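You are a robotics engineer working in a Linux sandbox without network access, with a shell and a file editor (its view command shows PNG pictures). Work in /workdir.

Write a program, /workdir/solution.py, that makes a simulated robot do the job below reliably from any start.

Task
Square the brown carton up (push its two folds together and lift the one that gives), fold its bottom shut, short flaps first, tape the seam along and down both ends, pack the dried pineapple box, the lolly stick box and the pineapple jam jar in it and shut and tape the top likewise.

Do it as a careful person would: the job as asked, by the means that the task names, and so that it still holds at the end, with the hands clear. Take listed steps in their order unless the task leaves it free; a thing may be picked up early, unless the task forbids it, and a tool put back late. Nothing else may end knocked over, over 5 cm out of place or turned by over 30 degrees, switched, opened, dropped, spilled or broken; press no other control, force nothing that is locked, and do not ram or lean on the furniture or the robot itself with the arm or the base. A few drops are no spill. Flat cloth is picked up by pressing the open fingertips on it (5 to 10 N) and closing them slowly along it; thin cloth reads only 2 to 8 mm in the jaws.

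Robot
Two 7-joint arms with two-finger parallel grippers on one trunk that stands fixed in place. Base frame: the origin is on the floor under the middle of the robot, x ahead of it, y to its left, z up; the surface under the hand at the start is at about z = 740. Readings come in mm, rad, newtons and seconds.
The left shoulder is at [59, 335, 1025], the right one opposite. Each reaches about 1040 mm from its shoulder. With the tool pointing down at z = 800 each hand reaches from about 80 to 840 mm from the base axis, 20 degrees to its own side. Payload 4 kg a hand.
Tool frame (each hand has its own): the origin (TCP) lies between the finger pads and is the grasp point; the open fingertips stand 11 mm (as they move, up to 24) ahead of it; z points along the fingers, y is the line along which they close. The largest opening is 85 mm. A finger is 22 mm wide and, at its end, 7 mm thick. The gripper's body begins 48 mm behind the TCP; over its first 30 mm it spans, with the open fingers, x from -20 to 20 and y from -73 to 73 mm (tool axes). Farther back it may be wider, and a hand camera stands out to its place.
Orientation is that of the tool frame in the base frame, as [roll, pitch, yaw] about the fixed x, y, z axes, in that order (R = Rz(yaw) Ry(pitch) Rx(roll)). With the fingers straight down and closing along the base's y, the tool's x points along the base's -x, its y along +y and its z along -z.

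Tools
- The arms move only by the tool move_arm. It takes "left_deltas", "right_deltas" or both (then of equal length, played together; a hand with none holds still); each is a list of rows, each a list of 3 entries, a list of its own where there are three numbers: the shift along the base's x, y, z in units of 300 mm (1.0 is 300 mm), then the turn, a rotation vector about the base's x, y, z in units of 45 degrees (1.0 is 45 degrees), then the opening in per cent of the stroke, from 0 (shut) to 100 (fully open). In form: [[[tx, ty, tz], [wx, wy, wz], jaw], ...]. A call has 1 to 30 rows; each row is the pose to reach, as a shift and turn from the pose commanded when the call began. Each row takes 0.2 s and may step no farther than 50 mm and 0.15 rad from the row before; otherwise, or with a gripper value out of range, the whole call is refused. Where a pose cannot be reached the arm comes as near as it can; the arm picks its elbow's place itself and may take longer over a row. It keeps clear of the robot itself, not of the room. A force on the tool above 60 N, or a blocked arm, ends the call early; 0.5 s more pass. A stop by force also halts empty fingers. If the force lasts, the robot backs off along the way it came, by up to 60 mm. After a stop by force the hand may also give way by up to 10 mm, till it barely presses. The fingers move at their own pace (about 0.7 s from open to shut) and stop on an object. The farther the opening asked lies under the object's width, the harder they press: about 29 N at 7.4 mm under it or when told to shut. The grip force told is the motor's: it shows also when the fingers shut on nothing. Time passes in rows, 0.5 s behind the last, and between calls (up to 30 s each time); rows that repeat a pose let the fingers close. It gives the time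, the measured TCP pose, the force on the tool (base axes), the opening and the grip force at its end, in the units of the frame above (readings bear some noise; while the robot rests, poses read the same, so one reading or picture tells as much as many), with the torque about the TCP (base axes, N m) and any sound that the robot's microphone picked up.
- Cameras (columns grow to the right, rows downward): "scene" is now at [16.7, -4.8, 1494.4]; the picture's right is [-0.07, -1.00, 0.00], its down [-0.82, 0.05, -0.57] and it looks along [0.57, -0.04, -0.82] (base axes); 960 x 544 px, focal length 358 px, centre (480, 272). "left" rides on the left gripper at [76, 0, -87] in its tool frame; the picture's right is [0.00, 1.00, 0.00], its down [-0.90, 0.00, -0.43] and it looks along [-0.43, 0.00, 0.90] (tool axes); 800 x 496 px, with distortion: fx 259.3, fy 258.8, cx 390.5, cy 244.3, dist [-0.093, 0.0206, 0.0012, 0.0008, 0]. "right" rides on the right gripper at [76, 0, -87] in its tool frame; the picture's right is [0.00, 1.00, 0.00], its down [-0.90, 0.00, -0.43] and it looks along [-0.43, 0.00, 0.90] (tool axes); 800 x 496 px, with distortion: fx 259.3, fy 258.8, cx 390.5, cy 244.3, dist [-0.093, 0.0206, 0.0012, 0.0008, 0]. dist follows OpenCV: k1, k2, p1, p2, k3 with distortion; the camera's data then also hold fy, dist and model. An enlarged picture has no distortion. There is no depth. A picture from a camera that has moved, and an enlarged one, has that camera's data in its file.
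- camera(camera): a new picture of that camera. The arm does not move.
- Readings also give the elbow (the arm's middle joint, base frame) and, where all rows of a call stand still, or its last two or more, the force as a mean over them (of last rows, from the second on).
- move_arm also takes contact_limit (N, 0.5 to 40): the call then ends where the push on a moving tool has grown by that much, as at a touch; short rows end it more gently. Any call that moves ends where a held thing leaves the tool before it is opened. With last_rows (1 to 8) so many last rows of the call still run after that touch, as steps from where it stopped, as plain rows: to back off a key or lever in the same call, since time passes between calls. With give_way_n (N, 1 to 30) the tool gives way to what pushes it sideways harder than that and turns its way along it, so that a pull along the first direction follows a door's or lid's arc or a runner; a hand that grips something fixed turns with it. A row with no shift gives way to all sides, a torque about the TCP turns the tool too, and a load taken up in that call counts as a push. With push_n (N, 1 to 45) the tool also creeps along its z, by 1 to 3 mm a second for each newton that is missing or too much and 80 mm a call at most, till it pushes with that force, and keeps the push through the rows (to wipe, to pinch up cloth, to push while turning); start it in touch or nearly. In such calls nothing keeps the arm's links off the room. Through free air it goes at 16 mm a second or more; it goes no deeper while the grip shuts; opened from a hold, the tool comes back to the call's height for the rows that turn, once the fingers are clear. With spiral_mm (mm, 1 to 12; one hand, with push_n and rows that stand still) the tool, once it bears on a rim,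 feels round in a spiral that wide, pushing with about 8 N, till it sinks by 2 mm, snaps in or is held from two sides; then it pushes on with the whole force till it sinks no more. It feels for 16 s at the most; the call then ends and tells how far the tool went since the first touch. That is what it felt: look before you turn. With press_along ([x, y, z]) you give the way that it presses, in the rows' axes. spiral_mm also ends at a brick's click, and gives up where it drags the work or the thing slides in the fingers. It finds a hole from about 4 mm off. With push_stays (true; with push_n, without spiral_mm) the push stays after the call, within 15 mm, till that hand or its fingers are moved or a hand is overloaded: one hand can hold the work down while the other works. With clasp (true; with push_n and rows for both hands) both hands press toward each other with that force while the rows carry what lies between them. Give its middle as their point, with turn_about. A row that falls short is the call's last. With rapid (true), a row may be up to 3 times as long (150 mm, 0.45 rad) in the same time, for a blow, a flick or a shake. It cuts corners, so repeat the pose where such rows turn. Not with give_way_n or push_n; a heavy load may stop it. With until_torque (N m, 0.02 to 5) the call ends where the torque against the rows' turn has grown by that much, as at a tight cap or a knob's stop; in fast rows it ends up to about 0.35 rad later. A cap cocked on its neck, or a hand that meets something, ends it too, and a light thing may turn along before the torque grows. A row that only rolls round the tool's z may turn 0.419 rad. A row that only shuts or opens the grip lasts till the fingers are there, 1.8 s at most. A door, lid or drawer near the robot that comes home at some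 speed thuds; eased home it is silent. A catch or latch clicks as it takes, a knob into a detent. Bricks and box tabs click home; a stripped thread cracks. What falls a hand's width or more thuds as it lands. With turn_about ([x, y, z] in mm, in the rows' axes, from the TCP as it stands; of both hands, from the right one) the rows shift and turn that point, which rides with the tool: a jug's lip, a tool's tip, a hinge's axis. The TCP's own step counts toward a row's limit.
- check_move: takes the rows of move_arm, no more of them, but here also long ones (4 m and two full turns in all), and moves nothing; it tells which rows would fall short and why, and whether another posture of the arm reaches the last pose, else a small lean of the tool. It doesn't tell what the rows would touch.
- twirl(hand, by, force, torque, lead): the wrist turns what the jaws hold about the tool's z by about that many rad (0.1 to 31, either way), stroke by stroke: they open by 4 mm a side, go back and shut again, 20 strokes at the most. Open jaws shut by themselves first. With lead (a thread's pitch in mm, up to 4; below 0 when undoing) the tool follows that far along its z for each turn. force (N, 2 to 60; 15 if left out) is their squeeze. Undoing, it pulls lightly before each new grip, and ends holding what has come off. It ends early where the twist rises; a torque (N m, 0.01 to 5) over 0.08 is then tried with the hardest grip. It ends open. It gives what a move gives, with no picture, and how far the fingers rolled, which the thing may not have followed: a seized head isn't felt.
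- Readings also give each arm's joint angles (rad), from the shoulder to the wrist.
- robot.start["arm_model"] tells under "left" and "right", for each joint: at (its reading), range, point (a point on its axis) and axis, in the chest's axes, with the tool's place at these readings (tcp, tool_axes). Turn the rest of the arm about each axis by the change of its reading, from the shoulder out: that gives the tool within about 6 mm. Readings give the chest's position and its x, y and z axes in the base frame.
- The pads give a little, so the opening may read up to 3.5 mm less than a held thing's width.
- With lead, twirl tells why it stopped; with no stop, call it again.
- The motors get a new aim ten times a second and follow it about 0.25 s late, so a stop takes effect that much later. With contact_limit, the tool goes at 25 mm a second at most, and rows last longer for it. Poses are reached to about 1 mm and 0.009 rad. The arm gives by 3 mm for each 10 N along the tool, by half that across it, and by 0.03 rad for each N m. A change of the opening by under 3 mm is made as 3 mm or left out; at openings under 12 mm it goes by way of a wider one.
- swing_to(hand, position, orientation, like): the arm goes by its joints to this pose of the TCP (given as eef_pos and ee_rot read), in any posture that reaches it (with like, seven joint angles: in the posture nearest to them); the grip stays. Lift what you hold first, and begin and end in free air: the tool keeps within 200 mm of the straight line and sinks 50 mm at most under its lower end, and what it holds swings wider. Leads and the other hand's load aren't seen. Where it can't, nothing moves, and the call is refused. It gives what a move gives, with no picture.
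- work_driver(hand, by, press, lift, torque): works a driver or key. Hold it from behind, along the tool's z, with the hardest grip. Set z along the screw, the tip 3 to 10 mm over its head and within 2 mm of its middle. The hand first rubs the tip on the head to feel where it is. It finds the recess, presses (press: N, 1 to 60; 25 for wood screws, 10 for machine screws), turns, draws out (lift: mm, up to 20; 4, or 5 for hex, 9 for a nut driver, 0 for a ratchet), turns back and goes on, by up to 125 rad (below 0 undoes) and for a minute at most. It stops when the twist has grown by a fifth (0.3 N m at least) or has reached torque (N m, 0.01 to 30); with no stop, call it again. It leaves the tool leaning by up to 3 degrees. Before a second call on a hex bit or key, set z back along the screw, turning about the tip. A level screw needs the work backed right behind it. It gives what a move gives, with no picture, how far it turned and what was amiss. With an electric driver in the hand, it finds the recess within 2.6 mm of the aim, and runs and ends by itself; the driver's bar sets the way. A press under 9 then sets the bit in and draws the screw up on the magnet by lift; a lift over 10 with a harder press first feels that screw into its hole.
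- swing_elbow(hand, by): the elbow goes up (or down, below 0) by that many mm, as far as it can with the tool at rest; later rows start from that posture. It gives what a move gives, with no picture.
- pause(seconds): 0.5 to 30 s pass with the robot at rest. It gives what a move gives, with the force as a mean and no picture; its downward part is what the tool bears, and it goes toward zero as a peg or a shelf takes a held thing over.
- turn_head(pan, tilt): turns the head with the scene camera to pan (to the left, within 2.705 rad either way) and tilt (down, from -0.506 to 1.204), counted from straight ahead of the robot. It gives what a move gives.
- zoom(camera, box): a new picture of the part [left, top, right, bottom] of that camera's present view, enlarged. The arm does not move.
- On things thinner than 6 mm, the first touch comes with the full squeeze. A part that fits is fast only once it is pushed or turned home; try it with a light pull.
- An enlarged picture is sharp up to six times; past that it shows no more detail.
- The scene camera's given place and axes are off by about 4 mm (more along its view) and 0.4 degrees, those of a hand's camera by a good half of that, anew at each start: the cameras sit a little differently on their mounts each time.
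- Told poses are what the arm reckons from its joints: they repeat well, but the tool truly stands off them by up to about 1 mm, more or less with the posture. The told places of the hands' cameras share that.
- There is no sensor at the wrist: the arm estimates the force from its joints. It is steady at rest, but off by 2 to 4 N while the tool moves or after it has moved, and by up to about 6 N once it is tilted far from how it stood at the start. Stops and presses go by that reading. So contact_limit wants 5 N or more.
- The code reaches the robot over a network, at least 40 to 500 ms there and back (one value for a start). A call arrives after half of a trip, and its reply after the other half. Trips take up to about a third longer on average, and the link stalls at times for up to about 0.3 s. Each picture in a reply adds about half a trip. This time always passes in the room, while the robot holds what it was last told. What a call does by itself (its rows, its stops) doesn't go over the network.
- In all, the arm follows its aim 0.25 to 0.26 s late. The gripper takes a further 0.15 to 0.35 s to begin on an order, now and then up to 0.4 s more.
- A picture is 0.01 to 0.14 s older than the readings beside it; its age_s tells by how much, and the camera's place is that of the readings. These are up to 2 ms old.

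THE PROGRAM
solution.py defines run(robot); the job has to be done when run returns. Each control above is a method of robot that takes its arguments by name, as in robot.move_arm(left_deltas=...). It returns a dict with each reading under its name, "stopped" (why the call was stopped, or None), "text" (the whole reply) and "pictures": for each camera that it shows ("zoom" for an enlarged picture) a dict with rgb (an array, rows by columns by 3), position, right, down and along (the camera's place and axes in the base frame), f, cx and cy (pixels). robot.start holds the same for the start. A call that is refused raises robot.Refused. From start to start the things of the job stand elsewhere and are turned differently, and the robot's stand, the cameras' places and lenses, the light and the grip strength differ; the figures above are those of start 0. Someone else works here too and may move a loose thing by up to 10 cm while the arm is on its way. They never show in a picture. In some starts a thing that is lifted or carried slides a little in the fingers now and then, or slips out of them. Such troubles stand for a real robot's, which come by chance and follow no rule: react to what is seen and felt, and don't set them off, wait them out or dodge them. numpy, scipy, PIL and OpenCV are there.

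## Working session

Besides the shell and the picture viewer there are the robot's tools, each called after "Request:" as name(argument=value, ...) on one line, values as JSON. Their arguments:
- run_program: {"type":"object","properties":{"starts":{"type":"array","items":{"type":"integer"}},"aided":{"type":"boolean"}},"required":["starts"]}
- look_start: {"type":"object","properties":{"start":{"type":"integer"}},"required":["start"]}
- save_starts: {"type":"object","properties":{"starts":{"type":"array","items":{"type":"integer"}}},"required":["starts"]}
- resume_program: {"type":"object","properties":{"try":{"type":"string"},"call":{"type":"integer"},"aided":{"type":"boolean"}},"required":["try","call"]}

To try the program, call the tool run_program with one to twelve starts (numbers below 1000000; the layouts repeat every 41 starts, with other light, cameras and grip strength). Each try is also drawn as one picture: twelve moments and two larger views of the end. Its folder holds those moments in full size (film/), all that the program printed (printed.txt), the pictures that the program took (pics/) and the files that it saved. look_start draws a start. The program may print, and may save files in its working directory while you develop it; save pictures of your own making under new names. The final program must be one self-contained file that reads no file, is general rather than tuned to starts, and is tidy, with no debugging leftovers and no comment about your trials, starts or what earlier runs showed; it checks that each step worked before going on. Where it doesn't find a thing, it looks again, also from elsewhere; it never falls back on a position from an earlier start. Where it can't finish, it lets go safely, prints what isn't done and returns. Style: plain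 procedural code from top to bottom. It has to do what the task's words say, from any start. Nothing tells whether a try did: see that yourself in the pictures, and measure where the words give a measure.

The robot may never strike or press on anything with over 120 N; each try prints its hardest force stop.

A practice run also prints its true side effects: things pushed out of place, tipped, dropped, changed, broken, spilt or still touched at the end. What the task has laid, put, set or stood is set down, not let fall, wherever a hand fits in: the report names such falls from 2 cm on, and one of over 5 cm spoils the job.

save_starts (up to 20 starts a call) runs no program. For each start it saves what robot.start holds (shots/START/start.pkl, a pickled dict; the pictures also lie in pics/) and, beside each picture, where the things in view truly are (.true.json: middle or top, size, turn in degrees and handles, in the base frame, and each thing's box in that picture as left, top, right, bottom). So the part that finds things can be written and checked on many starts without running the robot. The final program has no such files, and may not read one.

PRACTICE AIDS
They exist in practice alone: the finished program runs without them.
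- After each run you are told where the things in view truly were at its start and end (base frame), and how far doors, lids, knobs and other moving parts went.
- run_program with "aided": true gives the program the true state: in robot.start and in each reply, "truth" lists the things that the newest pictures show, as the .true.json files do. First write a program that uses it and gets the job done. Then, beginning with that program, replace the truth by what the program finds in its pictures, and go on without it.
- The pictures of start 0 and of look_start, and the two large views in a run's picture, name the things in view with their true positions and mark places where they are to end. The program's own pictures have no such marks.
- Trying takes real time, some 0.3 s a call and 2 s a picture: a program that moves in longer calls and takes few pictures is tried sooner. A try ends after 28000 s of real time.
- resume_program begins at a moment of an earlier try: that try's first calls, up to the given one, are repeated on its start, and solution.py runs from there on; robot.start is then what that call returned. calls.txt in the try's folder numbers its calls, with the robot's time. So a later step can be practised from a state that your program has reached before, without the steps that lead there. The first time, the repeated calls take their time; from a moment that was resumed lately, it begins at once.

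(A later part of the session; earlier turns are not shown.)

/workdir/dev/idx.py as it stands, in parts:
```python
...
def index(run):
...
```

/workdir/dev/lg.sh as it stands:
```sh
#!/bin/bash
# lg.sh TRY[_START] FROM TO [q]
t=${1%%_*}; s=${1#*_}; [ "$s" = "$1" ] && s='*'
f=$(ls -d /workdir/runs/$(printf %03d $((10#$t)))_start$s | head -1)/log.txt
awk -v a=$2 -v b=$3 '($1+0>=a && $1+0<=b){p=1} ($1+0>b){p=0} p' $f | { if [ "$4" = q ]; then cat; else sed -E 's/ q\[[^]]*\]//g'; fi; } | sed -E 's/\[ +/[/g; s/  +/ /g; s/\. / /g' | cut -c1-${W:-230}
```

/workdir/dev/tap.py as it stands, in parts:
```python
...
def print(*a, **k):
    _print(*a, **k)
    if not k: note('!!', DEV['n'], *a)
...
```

Request:
run_program(starts=[2,30], aided=true)

```text
start 2: the program ran to its end; ended at 621 s after 246 calls; force stops 0; side effects: none; picture: runs/052_start2/film.png
truly, at the start (base frame, mm): brown carton middle [445.0, -242.0, 742.0], turned -87.0 degrees; dried pineapple box middle [608.0, 119.0, 764.0], turned 161.0 degrees; brown carton inside top [403.0, -245.0, 823.0], turned -87.0 degrees; lolly stick box middle [636.0, 199.0, 759.0], turned 161.0 degrees; pineapple jam jar middle [582.0, 43.0, 774.0], turned 161.0 degrees; teal goods tray middle [610.0, 124.0, 745.0], turned 161.0 degrees; brown carton back wall middle [455.0, -402.0, 751.0], turned to 178.0 degrees (shut 90.0, open 0.0); brown carton back bottom flap middle [366.0, -407.0, 751.0], turned to 0.0 degrees (shut 90.0, open 0.0); brown carton left wall middle [443.0, -212.0, 748.0], turned to 2.0 degrees (shut 90.0, open 0.0); brown carton back top flap middle [544.0, -397.0, 751.0], turned to 0.0 degrees (shut 90.0, open 0.0); brown carton front bottom flap middle [357.0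, -248.0, 742.0], turned to 0.0 degrees (shut 90.0, open 0.0); brown carton left bottom flap middle [359.0, -217.0, 748.0], turned to 0.0 degrees (shut 90.0, open 0.0); brown carton front top flap middle [534.0, -237.0, 742.0], turned to 0.0 degrees (shut 90.0, open 0.0); brown carton left top flap middle [528.0, -207.0, 748.0], turned to 0.0 degrees (shut 90.0, open 0.0); carton leaflet middle [819.0, -329.0, 873.0], turned -86.0 degrees
truly, at the end (base frame, mm): brown carton middle [347.0, -225.0, 790.0], turned 89.0 degrees; dried pineapple box middle [608.0, 119.0, 764.0], turned 161.0 degrees; brown carton inside top [429.0, -226.0, 748.0], turned 89.0 degrees; lolly stick box middle [636.0, 199.0, 759.0], turned 161.0 degrees; pineapple jam jar middle [582.0, 43.0, 774.0], turned 161.0 degrees; brown carton back top flap middle [511.0, -222.0, 879.0], turned to 0.3 degrees (shut 90.0, open 0.0); brown carton right top flap middle [430.0, -112.0, 875.0], turned to 0.0 degrees (shut 90.0, open 0.0); brown carton left top flap middle [428.0, -336.0, 875.0], turned to -0.0 degrees (shut 90.0, open 0.0); brown carton front top flap middle [348.0, -225.0, 879.0], turned to 0.7 degrees (shut 90.0, open 0.0); brown carton back wall middle [511.0, -222.0, 790.0], turned to 91.8 degrees (shut 90.0, open 0.0); brown carton right wall middle [430.0, -112.0, 790.0], turned to 88.2 degrees (shut 90.0, open 0.0); brown carton left wall middle [428.0, -336.0, 790.0], turned to 88.2 degrees (shut 90.0, open 0.0); brown carton back bottom flap middle [470.0, -222.0, 742.0], turned to 90.2 degrees (shut 90.0, open 0.0); brown carton right bottom flap middle [431.0, -153.0, 746.0], turned to 89.9 degrees (shut 90.0, open 0.0); brown carton left bottom flap middle [427.0, -295.0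, 746.0], turned to 89.9 degrees (shut 90.0, open 0.0); brown carton front bottom flap middle [388.0, -226.0, 742.0], turned to 90.2 degrees (shut 90.0, open 0.0)
truly, parts that move: brown carton back wall turns from 90 (shut) to 0 (open) degrees: 178 at the start, 50 to 178 on the way, 91.8 at the end; brown carton back bottom flap turns from 90 (shut) to 0 (open) degrees: 0 at the start, 0 to 90.3 on the way, 90.2 at the end; brown carton left wall turns from 90 (shut) to 0 (open) degrees: 2 at the start, 2 to 130 on the way, 88.2 at the end; brown carton back top flap turns from 90 (shut) to 0 (open) degrees: 0 at the start, -1.4 to 3 on the way, 0.3 at the end; brown carton front bottom flap turns from 90 (shut) to 0 (open) degrees: 0 at the start, 0 to 90.4 on the way, 90.2 at the end; brown carton left bottom flap turns from 90 (shut) to 0 (open) degrees: 0 at the start, 0 to 94.1 on the way, 89.9 at the end; brown carton front top flap turns from 90 (shut) to 0 (open) degrees: 0 at the start, -1.7 to 2.3 on the way, 0.7 at the end; brown carton left top flap turns from 90 (shut) to 0 (open) degrees: 0 at the start, 0 to 0 on the way, -0 at the end
While trying to pack the dried pineapple box: out of reach
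While letting go: out of reach
While letting go: out of reach
While letting go: out of reach
While trying to pack the dried pineapple box: out of reach
While letting go: out of reach
While letting go: out of reach
While letting go: out of reach
While trying to pack the dried pineapple box: out of reach
While letting go: out of reach
While letting go: out of reach
While letting go: out of reach
While trying to pack the dried pineapple box: out of reach
While letting go: out of reach
While letting go: out of reach
While letting go: out of reach
While trying to pack the dried pineapple box: out of reach
While letting go: out of reach
While letting go: out of reach
While letting go: out of reach
GAVE UP 10 245 C[ 429.  -223.5  790. ] y89 t90 p88 bb90 fb90 lb90 rb90

start 30: the program ran to its end; ended at 336 s after 155 calls; force stops 0; side effects: none; picture: runs/052_start30/film.png
truly, at the start (base frame, mm): brown carton middle [503.0, -144.0, 742.0], turned -113.0 degrees; dried pineapple box middle [461.0, 170.0, 764.0], turned 142.0 degrees; brown carton inside top [464.0, -128.0, 823.0], turned -113.0 degrees; lolly stick box middle [514.0, 236.0, 759.0], turned 142.0 degrees; pineapple jam jar middle [411.0, 107.0, 774.0], turned 142.0 degrees; brown carton back wall middle [441.0, -292.0, 751.0], turned to 178.0 degrees (shut 90.0, open 0.0); teal goods tray middle [464.0, 174.0, 745.0], turned 142.0 degrees; brown carton back top flap middle [523.0, -326.0, 751.0], turned to 0.0 degrees (shut 90.0, open 0.0); brown carton left wall middle [514.0, -116.0, 748.0], turned to 2.0 degrees (shut 90.0, open 0.0); brown carton front top flap middle [585.0, -178.0, 742.0], turned to 0.0 degrees (shut 90.0, open 0.0); brown carton left top flap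 middle [593.0, -149.0, 748.0], turned to 0.0 degrees (shut 90.0, open 0.0); brown carton back bottom flap middle [359.0, -257.0, 751.0], turned to 0.0 degrees (shut 90.0, open 0.0); brown carton front bottom flap middle [421.0, -110.0, 742.0], turned to 0.0 degrees (shut 90.0, open 0.0); brown carton left bottom flap middle [436.0, -83.0, 748.0], turned to 0.0 degrees (shut 90.0, open 0.0); carton leaflet middle [811.0, -226.0, 873.0], turned -81.0 degrees; red tape gun middle [489.0, -621.0, 769.0], turned 25.0 degrees
truly, at the end (base frame, mm): brown carton middle [349.0, -204.0, 869.0], turned -88.0 degrees; dried pineapple box middle [461.0, 170.0, 764.0], turned 142.0 degrees; brown carton inside top [430.0, -202.0, 911.0], turned -88.0 degrees; lolly stick box middle [514.0, 236.0, 759.0], turned 142.0 degrees; pineapple jam jar middle [411.0, 107.0, 774.0], turned 142.0 degrees; brown carton right bottom flap middle [433.0, -275.0, 913.0], turned to 90.0 degrees (shut 90.0, open 0.0); brown carton right wall middle [434.0, -316.0, 869.0], turned to 88.3 degrees (shut 90.0, open 0.0); brown carton back bottom flap middle [472.0, -205.0, 917.0], turned to 90.3 degrees (shut 90.0, open 0.0); brown carton front bottom flap middle [389.0, -203.0, 917.0], turned to 90.3 degrees (shut 90.0, open 0.0); red tape gun middle [459.0, -508.0, 767.0], turned 133.0 degrees; brown carton back wall middle [512.0, -204.0, 869.0], turned to 91.7 degrees (shut 90.0, open 0.0); brown carton right top flap middle [433.0, -316.0, 784.0], turned to -0.4 degrees (shut 90.0, open 0.0); brown carton left bottom flap middle [427.0, -133.0, 913.0], turned to 90.0 degrees (shut 90.0, open 0.0); brown carton back top flap middle [512.0, -204.0, 780.0], turned to 1.1 degrees (shut 90.0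, open 0.0); brown carton front top flap middle [349.0, -204.0, 780.0], turned to 0.4 degrees (shut 90.0, open 0.0); brown carton left wall middle [428.0, -92.0, 869.0], turned to 88.3 degrees (shut 90.0, open 0.0)
truly, parts that move: brown carton back wall turns from 90 (shut) to 0 (open) degrees: 178 at the start, 50.2 to 178 on the way, 91.7 at the end; brown carton back top flap turns from 90 (shut) to 0 (open) degrees: 0 at the start, 0 to 3.4 on the way, 1.1 at the end; brown carton left wall turns from 90 (shut) to 0 (open) degrees: 2 at the start, 2 to 129.8 on the way, 88.3 at the end; brown carton front top flap turns from 90 (shut) to 0 (open) degrees: 0 at the start, -1.7 to 1.2 on the way, 0.4 at the end; brown carton left top flap turns from 90 (shut) to 0 (open) degrees: 0 at the start, 0 to 0 on the way, -0 at the end; brown carton back bottom flap turns from 90 (shut) to 0 (open) degrees: 0 at the start, 0 to 90.3 on the way, 90.3 at the end; brown carton front bottom flap turns from 90 (shut) to 0 (open) degrees: 0 at the start, 0 to 90.4 on the way, 90.3 at the end; brown carton left bottom flap turns from 90 (shut) to 0 (open) degrees: 0 at the start, 0 to 94.4 on the way, 90 at the end
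While trying to tape the bottom to one end: stopped in row 20 (right hand): the held thing left the tool
While trying to tape the bottom to one end: the tape gun is not to be found
While trying to tape the bottom to one end: the tape gun is not to be found
While trying to tape the bottom to one end: the tape gun is not to be found
While trying to tape the bottom to one end: the tape gun is not to be found
GAVE UP 5 154 C[ 430.5 -204.   869. ] y-88 t90 p88 bb90 fb90 lb90 rb90
```

```bash
cd /workdir && grep -E "FIT|SEE|!!|==" runs/052_start2/log.txt | sed -E 's/\[ +/[/g; s/  +/ /g' | cut -c1-150 | head -120
```

```text
== 0 look over the table call 0 t0 C[450. -322. 746.5] y-87 t0 p2
9 FIT find_tray_edge anywhere [607.3 115.4 -18.5] q0.25 err[-2.7 -8.6 0.5]
10 FIT survey find_tray_edge [606.6 115.4 -18.5] q0.30 err[-3.4 -8.6 0.5]
11 FIT spot_gun anywhere [495.6 -700.4 32.8] q0.95 err[4.6 -11.4 0.8]
12 FIT survey spot_gun [494.5 -700.7 33. ] q0.97 err[3.5 -11.7 1. ]
== 1 slide the gun aside call 12 t22 C[450. -322. 746.5] y-87 t0 p2
13 FIT clear_gun_away spot_gun [494.2 -700.7 33.1] q0.97 err[3.2 -11.7 1.1]
== 2 square the carton up call 13 t22 C[450. -322. 746.5] y-87 t0 p2
14 FIT find_carton anywhere [451.7 -330. -86.4] q0.98 err[1.7 -8. 0.6]
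15 FIT square_up find_carton [451.2 -330.7 -86.3] q0.99 err[1.2 -8.7 0.7]
16 FIT align_flat find_carton [451.2 -330.7 -86.3] q0.99 err[1.2 -8.7 0.7]
22 FIT align_flat find_carton [440.9 -271.7 -90.1] q0.99 err[0.4 -8.7 -0.1]
26 FIT square_up calibrate [442.5 -265.9 -90. ] q0.99 err[2. -2.9 0. ]
26 FIT square_up calibrate [440.7 -264.1 -90.4] q0.98 err[0.2 -1.1 -0.4]
26 FIT square_up calibrate [440.8 -271.1 -90.1] q0.99 err[0.3 -8.1 -0.1]
28 FIT square_up check_unmoved [441.7 -265.1 -90.1] q0.92 err[1.2 -2.1 -0.1]
41 FIT square_up find_carton [442.3 -309. -89.7 80.6] q0.98 err[2.3 -0.5 0.3 0.5]
== 3 stand it bottom up call 41 t107 C[440. -308.5 822.5] y-90 t0 p80
42 FIT tip_over find_carton [442.3 -309.1 -89.8 80.7] q0.98 err[2.3 -0.6 0.2 0.6]
44 FIT tip_over check_unmoved [442.5 -309. -89.8] q0.95 err[2.5 -0.5 0.2]
57 FIT tip_over find_carton [429.3 -226. -89.8] q0.96 err[1.3 -1.5 0.2]
57 SEE lit 35 130.0 0.88
== 4 fold the bottom shut call 57 t150 C[428. -224.5 869. ] y-90 t90 p90
58 FIT shut_flaps find_carton [429. -225.8 -89.8] q0.96 err[1. -1.3 0.2]
60 FIT shut_flaps check_unmoved [429. -225.8 -89.8] q0.96 err[1. -1.3 0.2]
78 FIT shut_flaps find_carton [433. -227.8 -87.6] q0.90 err[0. 0.2 0.4]
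78 SEE lit -46 76 2.04
78 SEE lit 46 76 2.21
== 5 tape the bottom to one end call 78 t230 C[433. -228. 869.] y-88 t90 p88 bb52 fb53 lb89 rb89
79 FIT tape_half find_carton [433.2 -228. -87.6] q0.90 err[0.2 -0. 0.4]
80 FIT seize_gun spot_gun [494.8 -691.3 32.9] q0.97 err[3.8 -2.3 0.9]
82 FIT seize_gun look_closer [490.1 -690. 32.5] q0.99 err[-0.9 -1. 0.5]
91 FIT lift_gun measure_hang [104.4 -127.1 -5.9] q0.89 err[0.3 -0.6 -0.4]
95 FIT lift_gun measure_hang [114.2 -127.3 -8.9] q0.80 err[0.3 -0.8 -0.7]
96 FIT tape_half find_carton [433.1 -227.3 -87.6] q0.90 err[0.1 0.7 0.4]
98 FIT tape_half check_unmoved [433. -226.3 -87.5] q0.82 err[-0. 1.7 0.5]
101 FIT tape_half measure_hang [115.3 -118.7 -12.9] q0.72 err[1.7 8.2 -5. ]
121 FIT tape_half find_carton [433.1 -228. -87.6] q0.96 err[0.6 -1. 0.4]
121 SEE taped -18 50 [0.29, 0.29]
121 SEE taped 18 50 [0.29, 0.28]
121 SEE taped 55 50 [0.26, 0.26]
121 SEE taped 90 50 [0.24, 0.25]
121 SEE taped 113 36 [0.14, 0.16]
121 SEE taped 113 20 [0.13, 0.15]
121 SEE taped 113 2 [0.13, 0.15]
== 6 turn the carton end for end call 121 t341 C[432.5 -227. 869. ] y-88 t90 p88 bb90 fb90 lb90 rb90
122 FIT swivel find_carton [433. -228. -87.8] q0.96 err[0.5 -1. 0.2]
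124 FIT swivel check_unmoved [433. -228. -87.8] q0.97 err[0.5 -1. 0.2]
133 FIT swivel find_carton [430.4 -225.3 0.7] q0.98 err[0.4 -0.3 -0.3]
135 FIT swivel check_unmoved [429.3 -225.1 0.8] q0.98 err[-0.7 -0.1 -0.2]
144 FIT spin find_carton [430. -225.5 89.7] q0.97 err[-0.5 -0.5 -0.3]
144 SEE taped -70 50 [0.15, 0.18]
== 7 tape the bottom to the other end call 144 t402 C[430.5 -225. 869. ] y90 t90 p88 bb90 fb90 lb90 rb90
145 FIT tape_half find_carton [430. -225.5 -90.3] q0.97 err[-0.5 -0.5 -0.3]
146 FIT seize_gun spot_gun [448.5 -701.8 0.8] q0.97 err[3.5 -1.8 0.8]
148 FIT seize_gun look_closer [443.5 -699.5 0.6] q0.94 err[-1.5 0.5 0.6]
157 FIT lift_gun measure_hang [106.5 -128.1 -7.2] q0.89 err[0.3 -0.4 -0.6]
161 FIT lift_gun measure_hang [113. -127.5 -9.5] q0.82 err[0.5 -1.1 -0.6]
162 FIT tape_half find_carton [430.1 -225.6 -90.2] q0.97 err[-0.4 -0.6 -0.2]
164 FIT tape_half check_unmoved [430. -225.3 -90.2] q0.91 err[-0.5 -0.3 -0.2]
167 FIT tape_half measure_hang [113.8 -120. -12.1] q0.76 err[1. 7. -3.3]
187 FIT tape_half find_carton [430. -225.7 -90.2] q0.97 err[-0. -1.2 -0.2]
187 SEE taped -18 50 [0.28, 0.28]
187 SEE taped 18 50 [0.28, 0.28]
187 SEE taped 55 50 [0.26, 0.26]
187 SEE taped 90 50 [0.25, 0.25]
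187 SEE taped 113 36 [0.14, 0.16]
187 SEE taped 113 20 [0.13, 0.15]
187 SEE taped 113 2 [0.13, 0.14]
== 8 lay it on its side call 187 t512 C[430. -224.5 869. ] y90 t90 p88 bb90 fb90 lb90 rb90
188 FIT tip_over find_carton [430.1 -225.9 -89.9] q0.97 err[0.1 -1.4 0.1]
190 FIT tip_over check_unmoved [430.1 -225.9 -89.9] q0.96 err[0.1 -1.4 0.1]
201 FIT tip_over find_carton [431.5 -254.5 -88.9] q0.95 err[0.5 -0. 0.1]
201 SEE taped -55 83 [0.02, 0.01]
== 9 stand it upright call 201 t545 C[431. -254.5 823.5] y91 t0 p88 bb90 fb90 lb90 rb90
202 FIT tip_over find_carton [431.5 -254.3 -89.1] q0.95 err[0.5 0.2 -0.1]
204 FIT tip_over check_unmoved [431.5 -254.3 -89.1] q0.96 err[0.5 0.2 -0.1]
214 FIT tip_over find_carton [430.1 -224.7 -89.8] q0.97 err[1.1 -1.2 1.2]
214 SEE lit 35 130.0 1.05
== 10 pack the dried pineapple box call 214 t579 C[429. -223.5 790. ] y89 t90 p88 bb90 fb90 lb90 rb90
215 FIT pack find_carton [430. -224.8 -89.8] q0.97 err[1. -1.3 1.2]
216 FIT spot_good anywhere [539.6 -211.9 -89.2] q0.96 err[-42.4 -254.9 -70.2]
217 FIT pack spot_good [537.3 -210.8 -90.2] q0.99 err[-44.7 -253.8 -71.2]
!! 218 While trying to pack the dried pineapple box: out of reach
!! 219 While letting go: out of reach
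!! 220 While letting go: out of reach
!! 221 While letting go: out of reach
222 FIT pack find_carton [430. -224.8 -89.8] q0.97 err[1. -1.3 1.2]
223 FIT pack spot_good [537.7 -210.5 -89.7] q0.99 err[-44.3 -253.5 -70.7]
!! 224 While trying to pack the dried pineapple box: out of reach
!! 225 While letting go: out of reach
!! 226 While letting go: out of reach
!! 227 While letting go: out of reach
228 FIT pack find_carton [430. -224.8 -89.8] q0.97 err[1. -1.3 1.2]
229 FIT pack spot_good [538.5 -212.8 -88.5] q0.98 err[-43.5 -255.8 -69.5]
!! 230 While trying to pack the dried pineapple box: out of reach
!! 231 While letting go: out of reach
!! 232 While letting go: out of reach
!! 233 While letting go: out of reach
234 FIT pack find_carton [430. -224.8 -89.8] q0.97 err[1. -1.3 1.2]
235 FIT pack spot_good [538.3 -210.9 -89. ] q0.98 err[-43.7 -253.9 -70. ]
!! 236 While trying to pack the dried pineapple box: out of reach
!! 237 While letting go: out of reach
!! 238 While letting go: out of reach
!! 239 While letting go: out of reach
240 FIT pack find_carton [430. -224.8 -89.8] q0.97 err[1. -1.3 1.2]
241 FIT pack spot_good [537.6 -208.3 -89.5] q0.98 err[-44.4 -251.3 -70.5]
!! 242 While trying to pack the dried pineapple box: out of reach
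!! 243 While letting go: out of reach
!! 244 While letting go: out of reach
!! 245 While letting go: out of reach
!! 245 GAVE UP 10 245 C[429. -223.5 790. ] y89 t90 p88 bb90 fb90 lb90 rb90
```

```bash
cd /workdir && dev/lg.sh 52_2 215 232 q; echo; dev/lg.sh 52_30 110 155
```

```text
215 FIT pack find_carton [430 -224.8 -89.8] q0.97 err[1 -1.3 1.2]
216 FIT spot_good anywhere [539.6 -211.9 -89.2] q0.96 err[-42.4 -254.9 -70.2]
217 FIT pack spot_good [537.3 -210.8 -90.2] q0.99 err[-44.7 -253.8 -71.2]
218 t588 move_ pack:1043 C[429 -223.5 790 ] y89 t90 p88 bb90 fb90 lb90 rb90 |l [533 -222 985] F[0 0 0] o68.1/0 q[0.8 1.2 -0.3 0 0.2 1.8 0.7] left hand out of reach, approached as far as the arm can: row 18 (row 18: joint 4 at its 
!! 218 While trying to pack the dried pineapple box: out of reach
219 t589 move_ let_go:1096 C[429 -223.5 790 ] y89 t90 p88 bb90 fb90 lb90 rb90 |l [533 -220 993] F[0 0 -1] o68.1/0 q[0.8 1.2 -0.3 0 0.2 1.8 0.7] left hand out of reach, approached as far as the arm can: row 1 (row 1: joint 4 at its
!! 219 While letting go: out of reach
220 t590 move_ let_go:1096 C[429 -223.5 790 ] y89 t90 p88 bb90 fb90 lb90 rb90 |l [531 -220 1001] F[0 1 0] o68.1/0 q[0.8 1.2 -0.3 0 0.2 1.8 0.7] left hand out of reach, approached as far as the arm can: row 1 (row 1: joint 4 at its
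!! 220 While letting go: out of reach
221 t592 move_ let_go:1096 C[429 -223.5 790 ] y89 t90 p88 bb90 fb90 lb90 rb90 |l [530 -219 1010] F[0 1 0] o68.1/0 q[0.8 1.2 -0.3 0 0.2 1.8 0.7] left hand out of reach, approached as far as the arm can: row 1 (row 1: joint 4 at its
!! 221 While letting go: out of reach
222 FIT pack find_carton [430 -224.8 -89.8] q0.97 err[1 -1.3 1.2]
223 FIT pack spot_good [537.7 -210.5 -89.7] q0.99 err[-44.3 -253.5 -70.7]
224 t594 move_ pack:1043 C[429 -223.5 790 ] y89 t90 p88 bb90 fb90 lb90 rb90 |l [531 -221 1005] F[0 1 2] o68.1/0 q[0.8 1.2 -0.3 0 0.2 1.8 0.7] left hand out of reach, approached as far as the arm can: row 1 (row 1: joint 4 at its e
!! 224 While trying to pack the dried pineapple box: out of reach
225 t596 move_ let_go:1096 C[429 -223.5 790 ] y89 t90 p88 bb90 fb90 lb90 rb90 |l [530 -220 1013] F[-1 1 1] o68.1/0 q[0.8 1.2 -0.3 0 0.2 1.8 0.7] left hand out of reach, approached as far as the arm can: row 1 (row 1: joint 4 at it
!! 225 While letting go: out of reach
226 t597 move_ let_go:1096 C[429 -223.5 790 ] y89 t90 p88 bb90 fb90 lb90 rb90 |l [529 -219 1020] F[0 0 0] o68.1/0 q[0.8 1.1 -0.3 0 0.2 1.8 0.7] left hand out of reach, approached as far as the arm can: row 1 (row 1: joint 4 at its
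!! 226 While letting go: out of reach
227 t598 move_ let_go:1096 C[429 -223.5 790 ] y89 t90 p88 bb90 fb90 lb90 rb90 |l [528 -218 1029] F[0 0 0] o68.1/0 q[0.8 1.1 -0.3 0 0.2 1.8 0.7] left hand out of reach, approached as far as the arm can: row 1 (row 1: joint 4 at its
!! 227 While letting go: out of reach
228 FIT pack find_carton [430 -224.8 -89.8] q0.97 err[1 -1.3 1.2]
229 FIT pack spot_good [538.5 -212.8 -88.5] q0.98 err[-43.5 -255.8 -69.5]
230 t601 move_ pack:1043 C[429 -223.5 790 ] y89 t90 p88 bb90 fb90 lb90 rb90 |l [528 -222 1021] F[0 0 0] o68.1/0 q[0.8 1.1 -0.3 0 0.2 1.8 0.7] left hand out of reach, approached as far as the arm can: row 1 (row 1: joint 4 at its e
!! 230 While trying to pack the dried pineapple box: out of reach
231 t603 move_ let_go:1096 C[429 -223.5 790 ] y89 t90 p88 bb90 fb90 lb90 rb90 |l [527 -220 1030] F[0 1 0] o68.1/0 q[0.8 1.1 -0.3 0 0.1 1.8 0.7] left hand out of reach, approached as far as the arm can: row 1 (row 1: joint 4 at its
!! 231 While letting go: out of reach
232 t604 move_ let_go:1096 C[429 -223.5 790 ] y89 t90 p88 bb90 fb90 lb90 rb90 |l [526 -219 1038] F[0 0 0] o68.1/0 q[0.8 1.1 -0.3 0 0.1 1.8 0.7] left hand out of reach, approached as far as the arm can: row 1 (row 1: joint 4 at its
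!! 232 While letting go: out of reach

110 FIT seize_gun spot_gun [477.7 -465.9 -248.6] q-0.23 err[8.7 23.1 -24.6]
111 t284 move_ seek:458 C[430.5 -204 869 ] y-88 t90 p88 bb90 fb90 lb90 rb90 |r [405 -622 1102] F[0 0 0] o85.2/0
112 FIT spot_gun anywhere [604.5 -623.6 -43 ] q-1.00 err[136.5 -133.6 1 ]
113 t288 move_ rest:255 C[430.5 -204 869 ] y-88 t90 p88 bb90 fb90 lb90 rb90 |r [440 -446 1103] F[0 0 0] o85.2/0
!! 113 While trying to tape the bottom to one end: the tape gun is not to be found
114 t289 move_ let_go:1096 C[430.5 -204 869 ] y-88 t90 p88 bb90 fb90 lb90 rb90 |l [440 446 1102] F[0 0 1] o84.8/0
115 t290 move_ rest:255 C[430.5 -204 869 ] y-88 t90 p88 bb90 fb90 lb90 rb90 |l [441 445 1103] F[1 0 1] o84.8/0
116 t291 move_ let_go:1105 C[430.5 -204 869 ] y-88 t90 p88 bb90 fb90 lb90 rb90 |r [440 -447 1102] F[0 0 0] o85.2/0
117 t292 move_ let_go:1106 C[430.5 -204 869 ] y-88 t90 p88 bb90 fb90 lb90 rb90 |r [440 -447 1102] F[0 0 0] o85.2/0
118 t293 move_ rest:255 C[430.5 -204 869 ] y-88 t90 p88 bb90 fb90 lb90 rb90 |r [440 -446 1102] F[-1 0 0] o85.2/0
119 FIT tape_half find_carton [430 -204 -88.9] q0.95 err[-0.5 -0 -0.9]
120 FIT seize_gun spot_gun [506 -521.1 -77.5] q-0.22 err[41 -27.1 -33.5]
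121 FIT spot_gun anywhere [476.3 -472.2 -248.7] q-0.21 err[11.3 21.8 -24.7]
122 FIT seize_gun spot_gun [476.5 -469.4 -249.6] q-0.26 err[10.5 24.6 -24.6]
123 t298 move_ seek:458 C[430.5 -204 869 ] y-88 t90 p88 bb90 fb90 lb90 rb90 |r [405 -622 1103] F[0 1 0] o85.2/0
124 FIT spot_gun anywhere [605 -634 -42.7] q-1.00 err[139 -139 2.3]
125 t302 move_ rest:255 C[430.5 -204 869 ] y-88 t90 p88 bb90 fb90 lb90 rb90 |r [440 -446 1103] F[0 -1 1] o85.2/0
!! 125 While trying to tape the bottom to one end: the tape gun is not to be found
126 t303 move_ let_go:1096 C[430.5 -204 869 ] y-88 t90 p88 bb90 fb90 lb90 rb90 |l [441 446 1103] F[0 1 1] o84.8/0
127 t304 move_ rest:255 C[430.5 -204 869 ] y-88 t90 p88 bb90 fb90 lb90 rb90 |l [440 446 1103] F[1 1 1] o84.8/0
128 t305 move_ let_go:1105 C[430.5 -204 869 ] y-88 t90 p88 bb90 fb90 lb90 rb90 |r [440 -447 1103] F[0 -1 1] o85.2/0
129 t306 move_ let_go:1106 C[430.5 -204 869 ] y-88 t90 p88 bb90 fb90 lb90 rb90 |r [440 -447 1103] F[0 -1 1] o85.2/0
130 t307 move_ rest:255 C[430.5 -204 869 ] y-88 t90 p88 bb90 fb90 lb90 rb90 |r [440 -447 1102] F[1 -1 0] o85.2/0
131 FIT tape_half find_carton [429.9 -203.7 -89.2] q0.95 err[-0.6 0.3 -1.2]
132 FIT seize_gun spot_gun [503.1 -525.8 -77.9] q-0.23 err[40.1 -26.8 -32.9]
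133 FIT spot_gun anywhere [472.9 -473.6 -248.7] q-0.21 err[7.9 24.4 -23.7]
134 FIT seize_gun spot_gun [473.4 -477.1 -249.9] q-0.23 err[9.4 21.9 -24.9]
135 t312 move_ seek:458 C[430.5 -204 869 ] y-88 t90 p88 bb90 fb90 lb90 rb90 |r [405 -622 1102] F[1 0 1] o85.2/0
136 FIT spot_gun anywhere [255 125 -210.] q-1.00 err[-208 625 15.]
137 t317 move_ rest:255 C[430.5 -204 869 ] y-88 t90 p88 bb90 fb90 lb90 rb90 |r [440 -445 1103] F[2 1 1] o85.2/0
!! 137 While trying to tape the bottom to one end: the tape gun is not to be found
138 t318 move_ let_go:1096 C[430.5 -204 869 ] y-88 t90 p88 bb90 fb90 lb90 rb90 |l [440 446 1103] F[1 1 1] o84.8/0
139 t318 move_ rest:255 C[430.5 -204 869 ] y-88 t90 p88 bb90 fb90 lb90 rb90 |l [440 446 1103] F[0 1 1] o84.8/0
140 t319 move_ let_go:1105 C[430.5 -204 869 ] y-88 t90 p88 bb90 fb90 lb90 rb90 |r [440 -446 1103] F[2 0 0] o85.2/0
141 t320 move_ let_go:1106 C[430.5 -204 869 ] y-88 t90 p88 bb90 fb90 lb90 rb90 |r [440 -446 1103] F[2 0 0] o85.2/0
142 t321 move_ rest:255 C[430.5 -204 869 ] y-88 t90 p88 bb90 fb90 lb90 rb90 |r [441 -447 1103] F[1 0 1] o85.2/0
143 FIT tape_half find_carton [429.8 -203.6 -89.1] q0.95 err[-0.7 0.4 -1.1]
144 FIT seize_gun spot_gun [505.7 -534.3 -76.6] q-0.27 err[43.7 -31.3 -30.6]
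145 FIT spot_gun anywhere [474.8 -481.1 -250.5] q-0.21 err[13.8 21.9 -24.5]
146 FIT seize_gun spot_gun [472.9 -479.4 -250.6] q-0.26 err[10.9 23.6 -24.6]
147 t326 move_ seek:458 C[430.5 -204 869 ] y-88 t90 p88 bb90 fb90 lb90 rb90 |r [404 -622 1102] F[0 2 -1] o85.2/0
148 FIT spot_gun anywhere [606.3 -645.7 -41 ] q-1.00 err[144.3 -141.7 5 ]
149 t331 move_ rest:255 C[430.5 -204 869 ] y-88 t90 p88 bb90 fb90 lb90 rb90 |r [440 -446 1103] F[0 0 0] o85.2/0
!! 149 While trying to tape the bottom to one end: the tape gun is not to be found
150 t332 move_ let_go:1096 C[430.5 -204 869 ] y-88 t90 p88 bb90 fb90 lb90 rb90 |l [440 446 1103] F[0 1 1] o84.8/0
151 t333 move_ rest:255 C[430.5 -204 869 ] y-88 t90 p88 bb90 fb90 lb90 rb90 |l [440 446 1102] F[1 1 1] o84.8/0
152 t334 move_ let_go:1105 C[430.5 -204 869 ] y-88 t90 p88 bb90 fb90 lb90 rb90 |r [440 -446 1103] F[0 0 0] o85.2/0
153 t335 move_ let_go:1106 C[430.5 -204 869 ] y-88 t90 p88 bb90 fb90 lb90 rb90 |r [440 -446 1103] F[0 0 0] o85.2/0
154 t336 move_ rest:255 C[430.5 -204 869 ] y-88 t90 p88 bb90 fb90 lb90 rb90 |r [440 -448 1102] F[0 1 0] o85.2/0
!! 154 GAVE UP 5 154 C[430.5 -204 869 ] y-88 t90 p88 bb90 fb90 lb90 rb90
```

```bash
cd /workdir && dev/lg.sh 52_30 84 109; ls runs/052_start30/pics | tail -32 | head -14
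```

```text
84 t221 move_ seize_gun:621 C[431.5 -204 869 ] y-88 t90 p88 bb52 fb52 lb88 rb88 |r [400 -679 787] F[1 1 2] o22.0/38
85 t224 move_ slide_gun:633 C[431.5 -204 869 ] y-88 t90 p88 bb52 fb52 lb88 rb88 |r [346 -638 787] F[0 -2 -1] o22.0/37
86 t226 move_ lift_gun:673 C[431.5 -204 869 ] y-88 t90 p88 bb52 fb52 lb88 rb88 |r [346 -638 787] F[2 0 -1] o22.0/9
87 t233 move_ lift_gun:678 C[431.5 -204 869 ] y-88 t90 p88 bb52 fb52 lb88 rb88 |r [514 -638 1060] F[1 0 -5] o22.0/9
88 t236 move_ lift_gun:680 C[431.5 -204 869 ] y-88 t90 p88 bb52 fb52 lb88 rb88 |r [514 -638 1059] F[-2 0 -5] o22.0/9
89 t237 move_ lift_gun:681 C[431.5 -204 869 ] y-88 t90 p88 bb52 fb52 lb88 rb88 |r [514 -638 1059] F[-3 0 -5] o22.0/37
90 FIT lift_gun measure_hang [110.8 -126.2 -7.2] q0.84 err[1 0.5 -1.1]
91 FIT tape_half find_carton [430.3 -202.4 -88.7] q0.91 err[-1.2 1.6 -0.7]
92 t242 move_ tape_half:979 C[431.5 -204 869 ] y-88 t90 p88 bb52 fb52 lb88 rb88 |l [428 -114 1004] F[0 1 3] o84.8/0
93 FIT tape_half check_unmoved [430.5 -201 -88.4] q0.85 err[-1 3 -0.4]
94 t246 move_ tape_half:981 C[431 -204 869.] y-88 t90 p88 bb90 fb90 lb90 rb90 |l [429 -116 932] F[2 3 26] o87.2/6
95 t248 move_ tape_half:986 C[431 -204 869.] y-88 t90 p88 bb90 fb90 lb90 rb90 |r [429 -495 1234] F[-2 0 -5] o22.0/37
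96 FIT tape_half measure_hang [111.4 -123.5 -8.9] q0.81 err[1.3 3.5 -2.7]
97 t253 move_ tape_half:989 C[431 -204 869.] y-88 t90 p88 bb90 fb90 lb90 rb90 |r [422 -200 1210] F[-1 0 -5] o22.0/37
98 t256 move_ press_on:964 C[430.5 -204 869 ] y-88 t90 p88 bb89 fb90 lb90 rb90 |r [421 -200 1201] F[-2 1 -2] o22.0/36 heard: rip stopped in row 10 (right hand): the force on the tool changed by as much as was asked; the commanded 
99 t257 move_ press_on:966 C[431 -204 869.] y-88 t90 p88 bb90 fb90 lb90 rb90 |l [429 -116 932] F[2 2 27] o86.4/5 |r [422 -201 1200] F[-2 1 5] o22.0/36
100 t262 move_ tape_half:991 C[431 -204 869.] y-88 t90 p88 bb90 fb90 lb90 rb90 |r [425 -319 1200] F[-4 2 4] o22.0/36 heard: rip, rip, rip
101 t267 move_ tape_half:994 C[431 -204 869.] y-88 t90 p88 bb90 fb90 lb90 rb90 |r [430 -580 1033] F[-4 0 -1] o0.0/30 heard: snap, thud stopped in row 20 (right hand): the held thing left the tool; the commanded pose is now the mea
!! 101 While trying to tape the bottom to one end: stopped in row 20 (right hand): the held thing left the tool
102 t269 move_ let_go:1096 C[430.5 -204 869 ] y-88 t90 p88 bb90 fb90 lb90 rb90 |l [428 -116 1058] F[2 0 2] o84.8/0
103 t274 move_ rest:255 C[430.5 -204 869 ] y-88 t90 p88 bb90 fb90 lb90 rb90 |l [440 446 1102] F[1 1 1] o84.8/0
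104 t275 move_ let_go:1098 C[430.5 -204 869 ] y-88 t90 p88 bb90 fb90 lb90 rb90 |r [430 -579 1034] F[-4 0 -2] o0.0/31
105 t276 move_ let_go:1106 C[430.5 -204 869 ] y-88 t90 p88 bb90 fb90 lb90 rb90 |r [430 -580 1061] F[-2 -1 -4] o0.0/30
106 t279 move_ rest:255 C[430.5 -204 869 ] y-88 t90 p88 bb90 fb90 lb90 rb90 |r [440 -446 1104] F[-2 -1 -1] o0.0/30
107 FIT tape_half find_carton [430 -204 -88.9] q0.95 err[-0.5 -0 -0.9]
108 FIT seize_gun spot_gun [509.3 -513.9 -76.9] q-0.22 err[41.3 -24.9 -32.9]
109 FIT spot_gun anywhere [478.1 -465.1 -248 ] q-0.19 err[10.1 23.9 -24 ]
148_zoom.json
148_zoom.png
149_zoom.json
149_zoom.png
150_scene.json
150_scene.png
151_zoom.json
151_zoom.png
153_right.json
153_right.png
160_zoom.json
160_zoom.png
161_zoom.json
161_zoom.png
```

View /workdir/runs/052_start30/film.png

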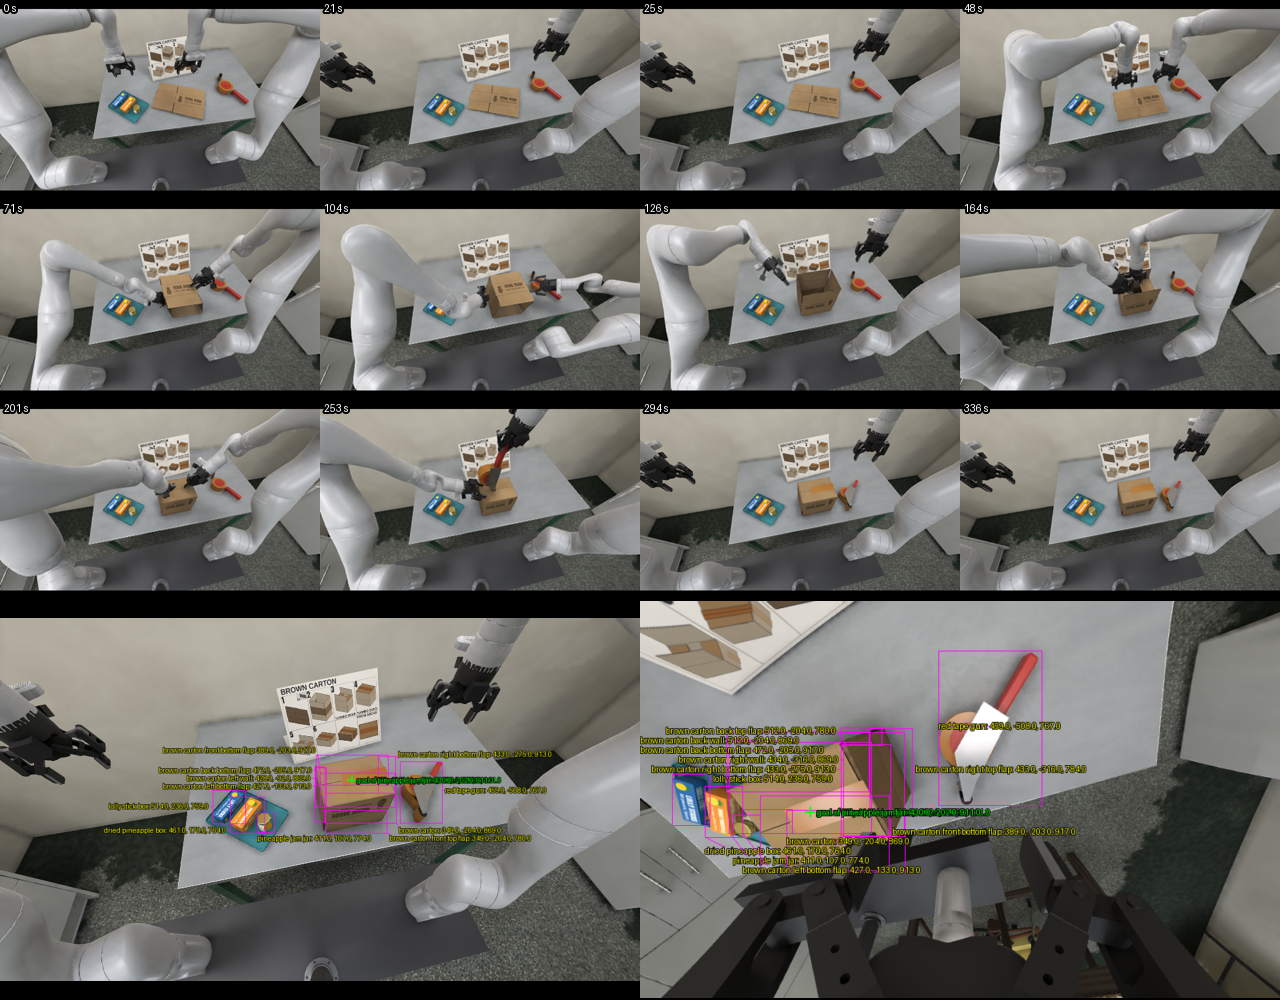

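```bash
cd /workdir && cat dev/idx.py | head -30; cat dev/mont.py; ls runs/052_start2/pics | grep right.png; python3 - <<'E'
import sys; sys.path.insert(0,'dev')
from idx import index
for p,t in index('runs/052_start2') if not isinstance(index('runs/052_start2'),dict) else index('runs/052_start2').items():
    if 'right' in str(p): print(p,t if isinstance(t,str) else t.get('where'))
E
```

```text
"index of pictures in a run: (png, t-json dict)"
import glob,json,os,re
def index(run):
    d=glob.glob('/workdir/runs/'+run)[0]
    pics=sorted(p for p in glob.glob(d+'/pics/*.png') if not os.path.basename(p).startswith('000_'))
    ts=sorted(glob.glob(d+'/t[0-9]*.json'))
    out=[]; T=[json.load(open(t)) for t in ts]
    # turn_head also gives a scene picture
    while len(pics)>len(T) and pics[0].endswith('scene.png') and pics[1].endswith('scene.png'): pics.pop(0)
    for p,t,n in zip(pics,T,ts): t['n']=int(os.path.basename(n)[1:4]); out.append((p,t))
    return out
if __name__=='__main__':
    import sys
    for p,t in index(sys.argv[1]): print(os.path.basename(p),t['n'],t['where'])
import sys
from PIL import Image, ImageDraw
def mont(files,out,cols=2,w=800):
    ims=[Image.open(f).convert('RGB') for f in files]
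    ims=[i.resize((w,int(i.height*w/i.width)),Image.LANCZOS) for i in ims]
    h=max(i.height for i in ims); rows=(len(ims)+cols-1)//cols
    M=Image.new('RGB',(w*cols,h*rows))
    for k,(i,f) in enumerate(zip(ims,files)):
        M.paste(i,((k%cols)*w,(k//cols)*h)); ImageDraw.Draw(M).text(((k%cols)*w+3,(k//cols)*h+3),f.split('/')[-1],fill=(255,255,0))
    M.save(out)
if __name__=='__main__':
    mont(sys.argv[3:],'/tmp/m.png',int(sys.argv[1]),int(sys.argv[2]))
000_right.png
032_right.png
107_right.png
118_right.png
122_right.png
129_right.png
150_right.png
182_right.png
192_right.png
197_right.png
203_right.png
224_right.pngTraceback (most recent call last):
  File "<stdin>", line 3, in <module>
  File "/workdir/dev/idx.py", line 4, in index
    d=glob.glob('/workdir/runs/'+run)[0]
      ~~~~~~~~~~~~~~~~~~~~~~~~~~~~~~~^^^
IndexError: list index out of range
```

```bash
cd /workdir && cat dev/off.py
```

```text
"offline access to the vision code"
import sys,time; sys.path.insert(0,'/workdir/dev')
from idx import index
from vis import load, Image
exec(open('/workdir/src/a_base.py').read()+open('/workdir/src/b_see.py').read())
np.set_printoptions(precision=1,suppress=True,linewidth=220)
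def nomount(): state['mounts']={c:(np.zeros(3),np.eye(3)) for c in('scene','left','right')}
nomount()
def pic(p): 
    P=develop(load(p),'scene' if 'zoom' in p or 'scene' in p else p.split('_')[-1][:-4]); P['path']=p; return P
def truebox(t):
    T=t['all']; return (np.array(T['brown carton']['centre'])+T['brown carton back wall']['centre'])/2,T['brown carton']['yaw'],180-T['brown carton back wall']['now']
def draw(P,parts,pad=40,w=480,colour=None):
    im=(np.clip(cv2.cvtColor(P['hsv'],cv2.COLOR_HSV2RGB),0,1)*255).astype(np.uint8)
    if colour: im=cv2.cvtColor((likeness(P,colour)*127+128).astype(np.uint8),cv2.COLOR_GRAY2RGB)
    o=[cv2.convexHull(project(P,p).astype(np.float32))[:,0] for p,_ in parts]; c=np.vstack(o); m=(c.min(0)+c.max(0))/2; h=max((c.max(0)-c.min(0))*[1,1.33])/2+pad; k=w/2/h
    A=np.array([[k,0,w/2-k*m[0]],[0,k,w*.375-k*m[1]]]); im=cv2.warpAffine(im,A,(w,int(w*.75)))
    for x in o: cv2.polylines(im,[((x@A[:,:2].T+A[:,2])*16).astype(np.int32)],True,(0,255,0),1,cv2.LINE_AA,4)
    cv2.putText(im,P['path'].split('start')[-1].replace('/pics',''),(3,12),0,.4,(255,0,255)); return im
def sheet(ims,cols=4):
    ims=ims+[ims[0]*0]*(-len(ims)%cols); Image.fromarray(np.vstack([np.hstack(ims[i:i+cols]) for i in range(0,len(ims),cols)])).save('/tmp/m.png')

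def cal(I):
    nomount(); o=[]
    for p,t in I:
        if 'calibrate' in (t['where']+[''])[0] and 'zoom' not in p:
            h=p.split('_')[-1][:-4]; state['reply']=t['reply']; P=pic(p); calibrate_hand(h,P); c,y,a=truebox(t)
            f,q,_=fit(P,lambda x,y,w:tube(x,y,w,2),[c[0],c[1],y],(0,0,0),(8,8,4)); o.append(f-[c[0],c[1],y])
    return o
```

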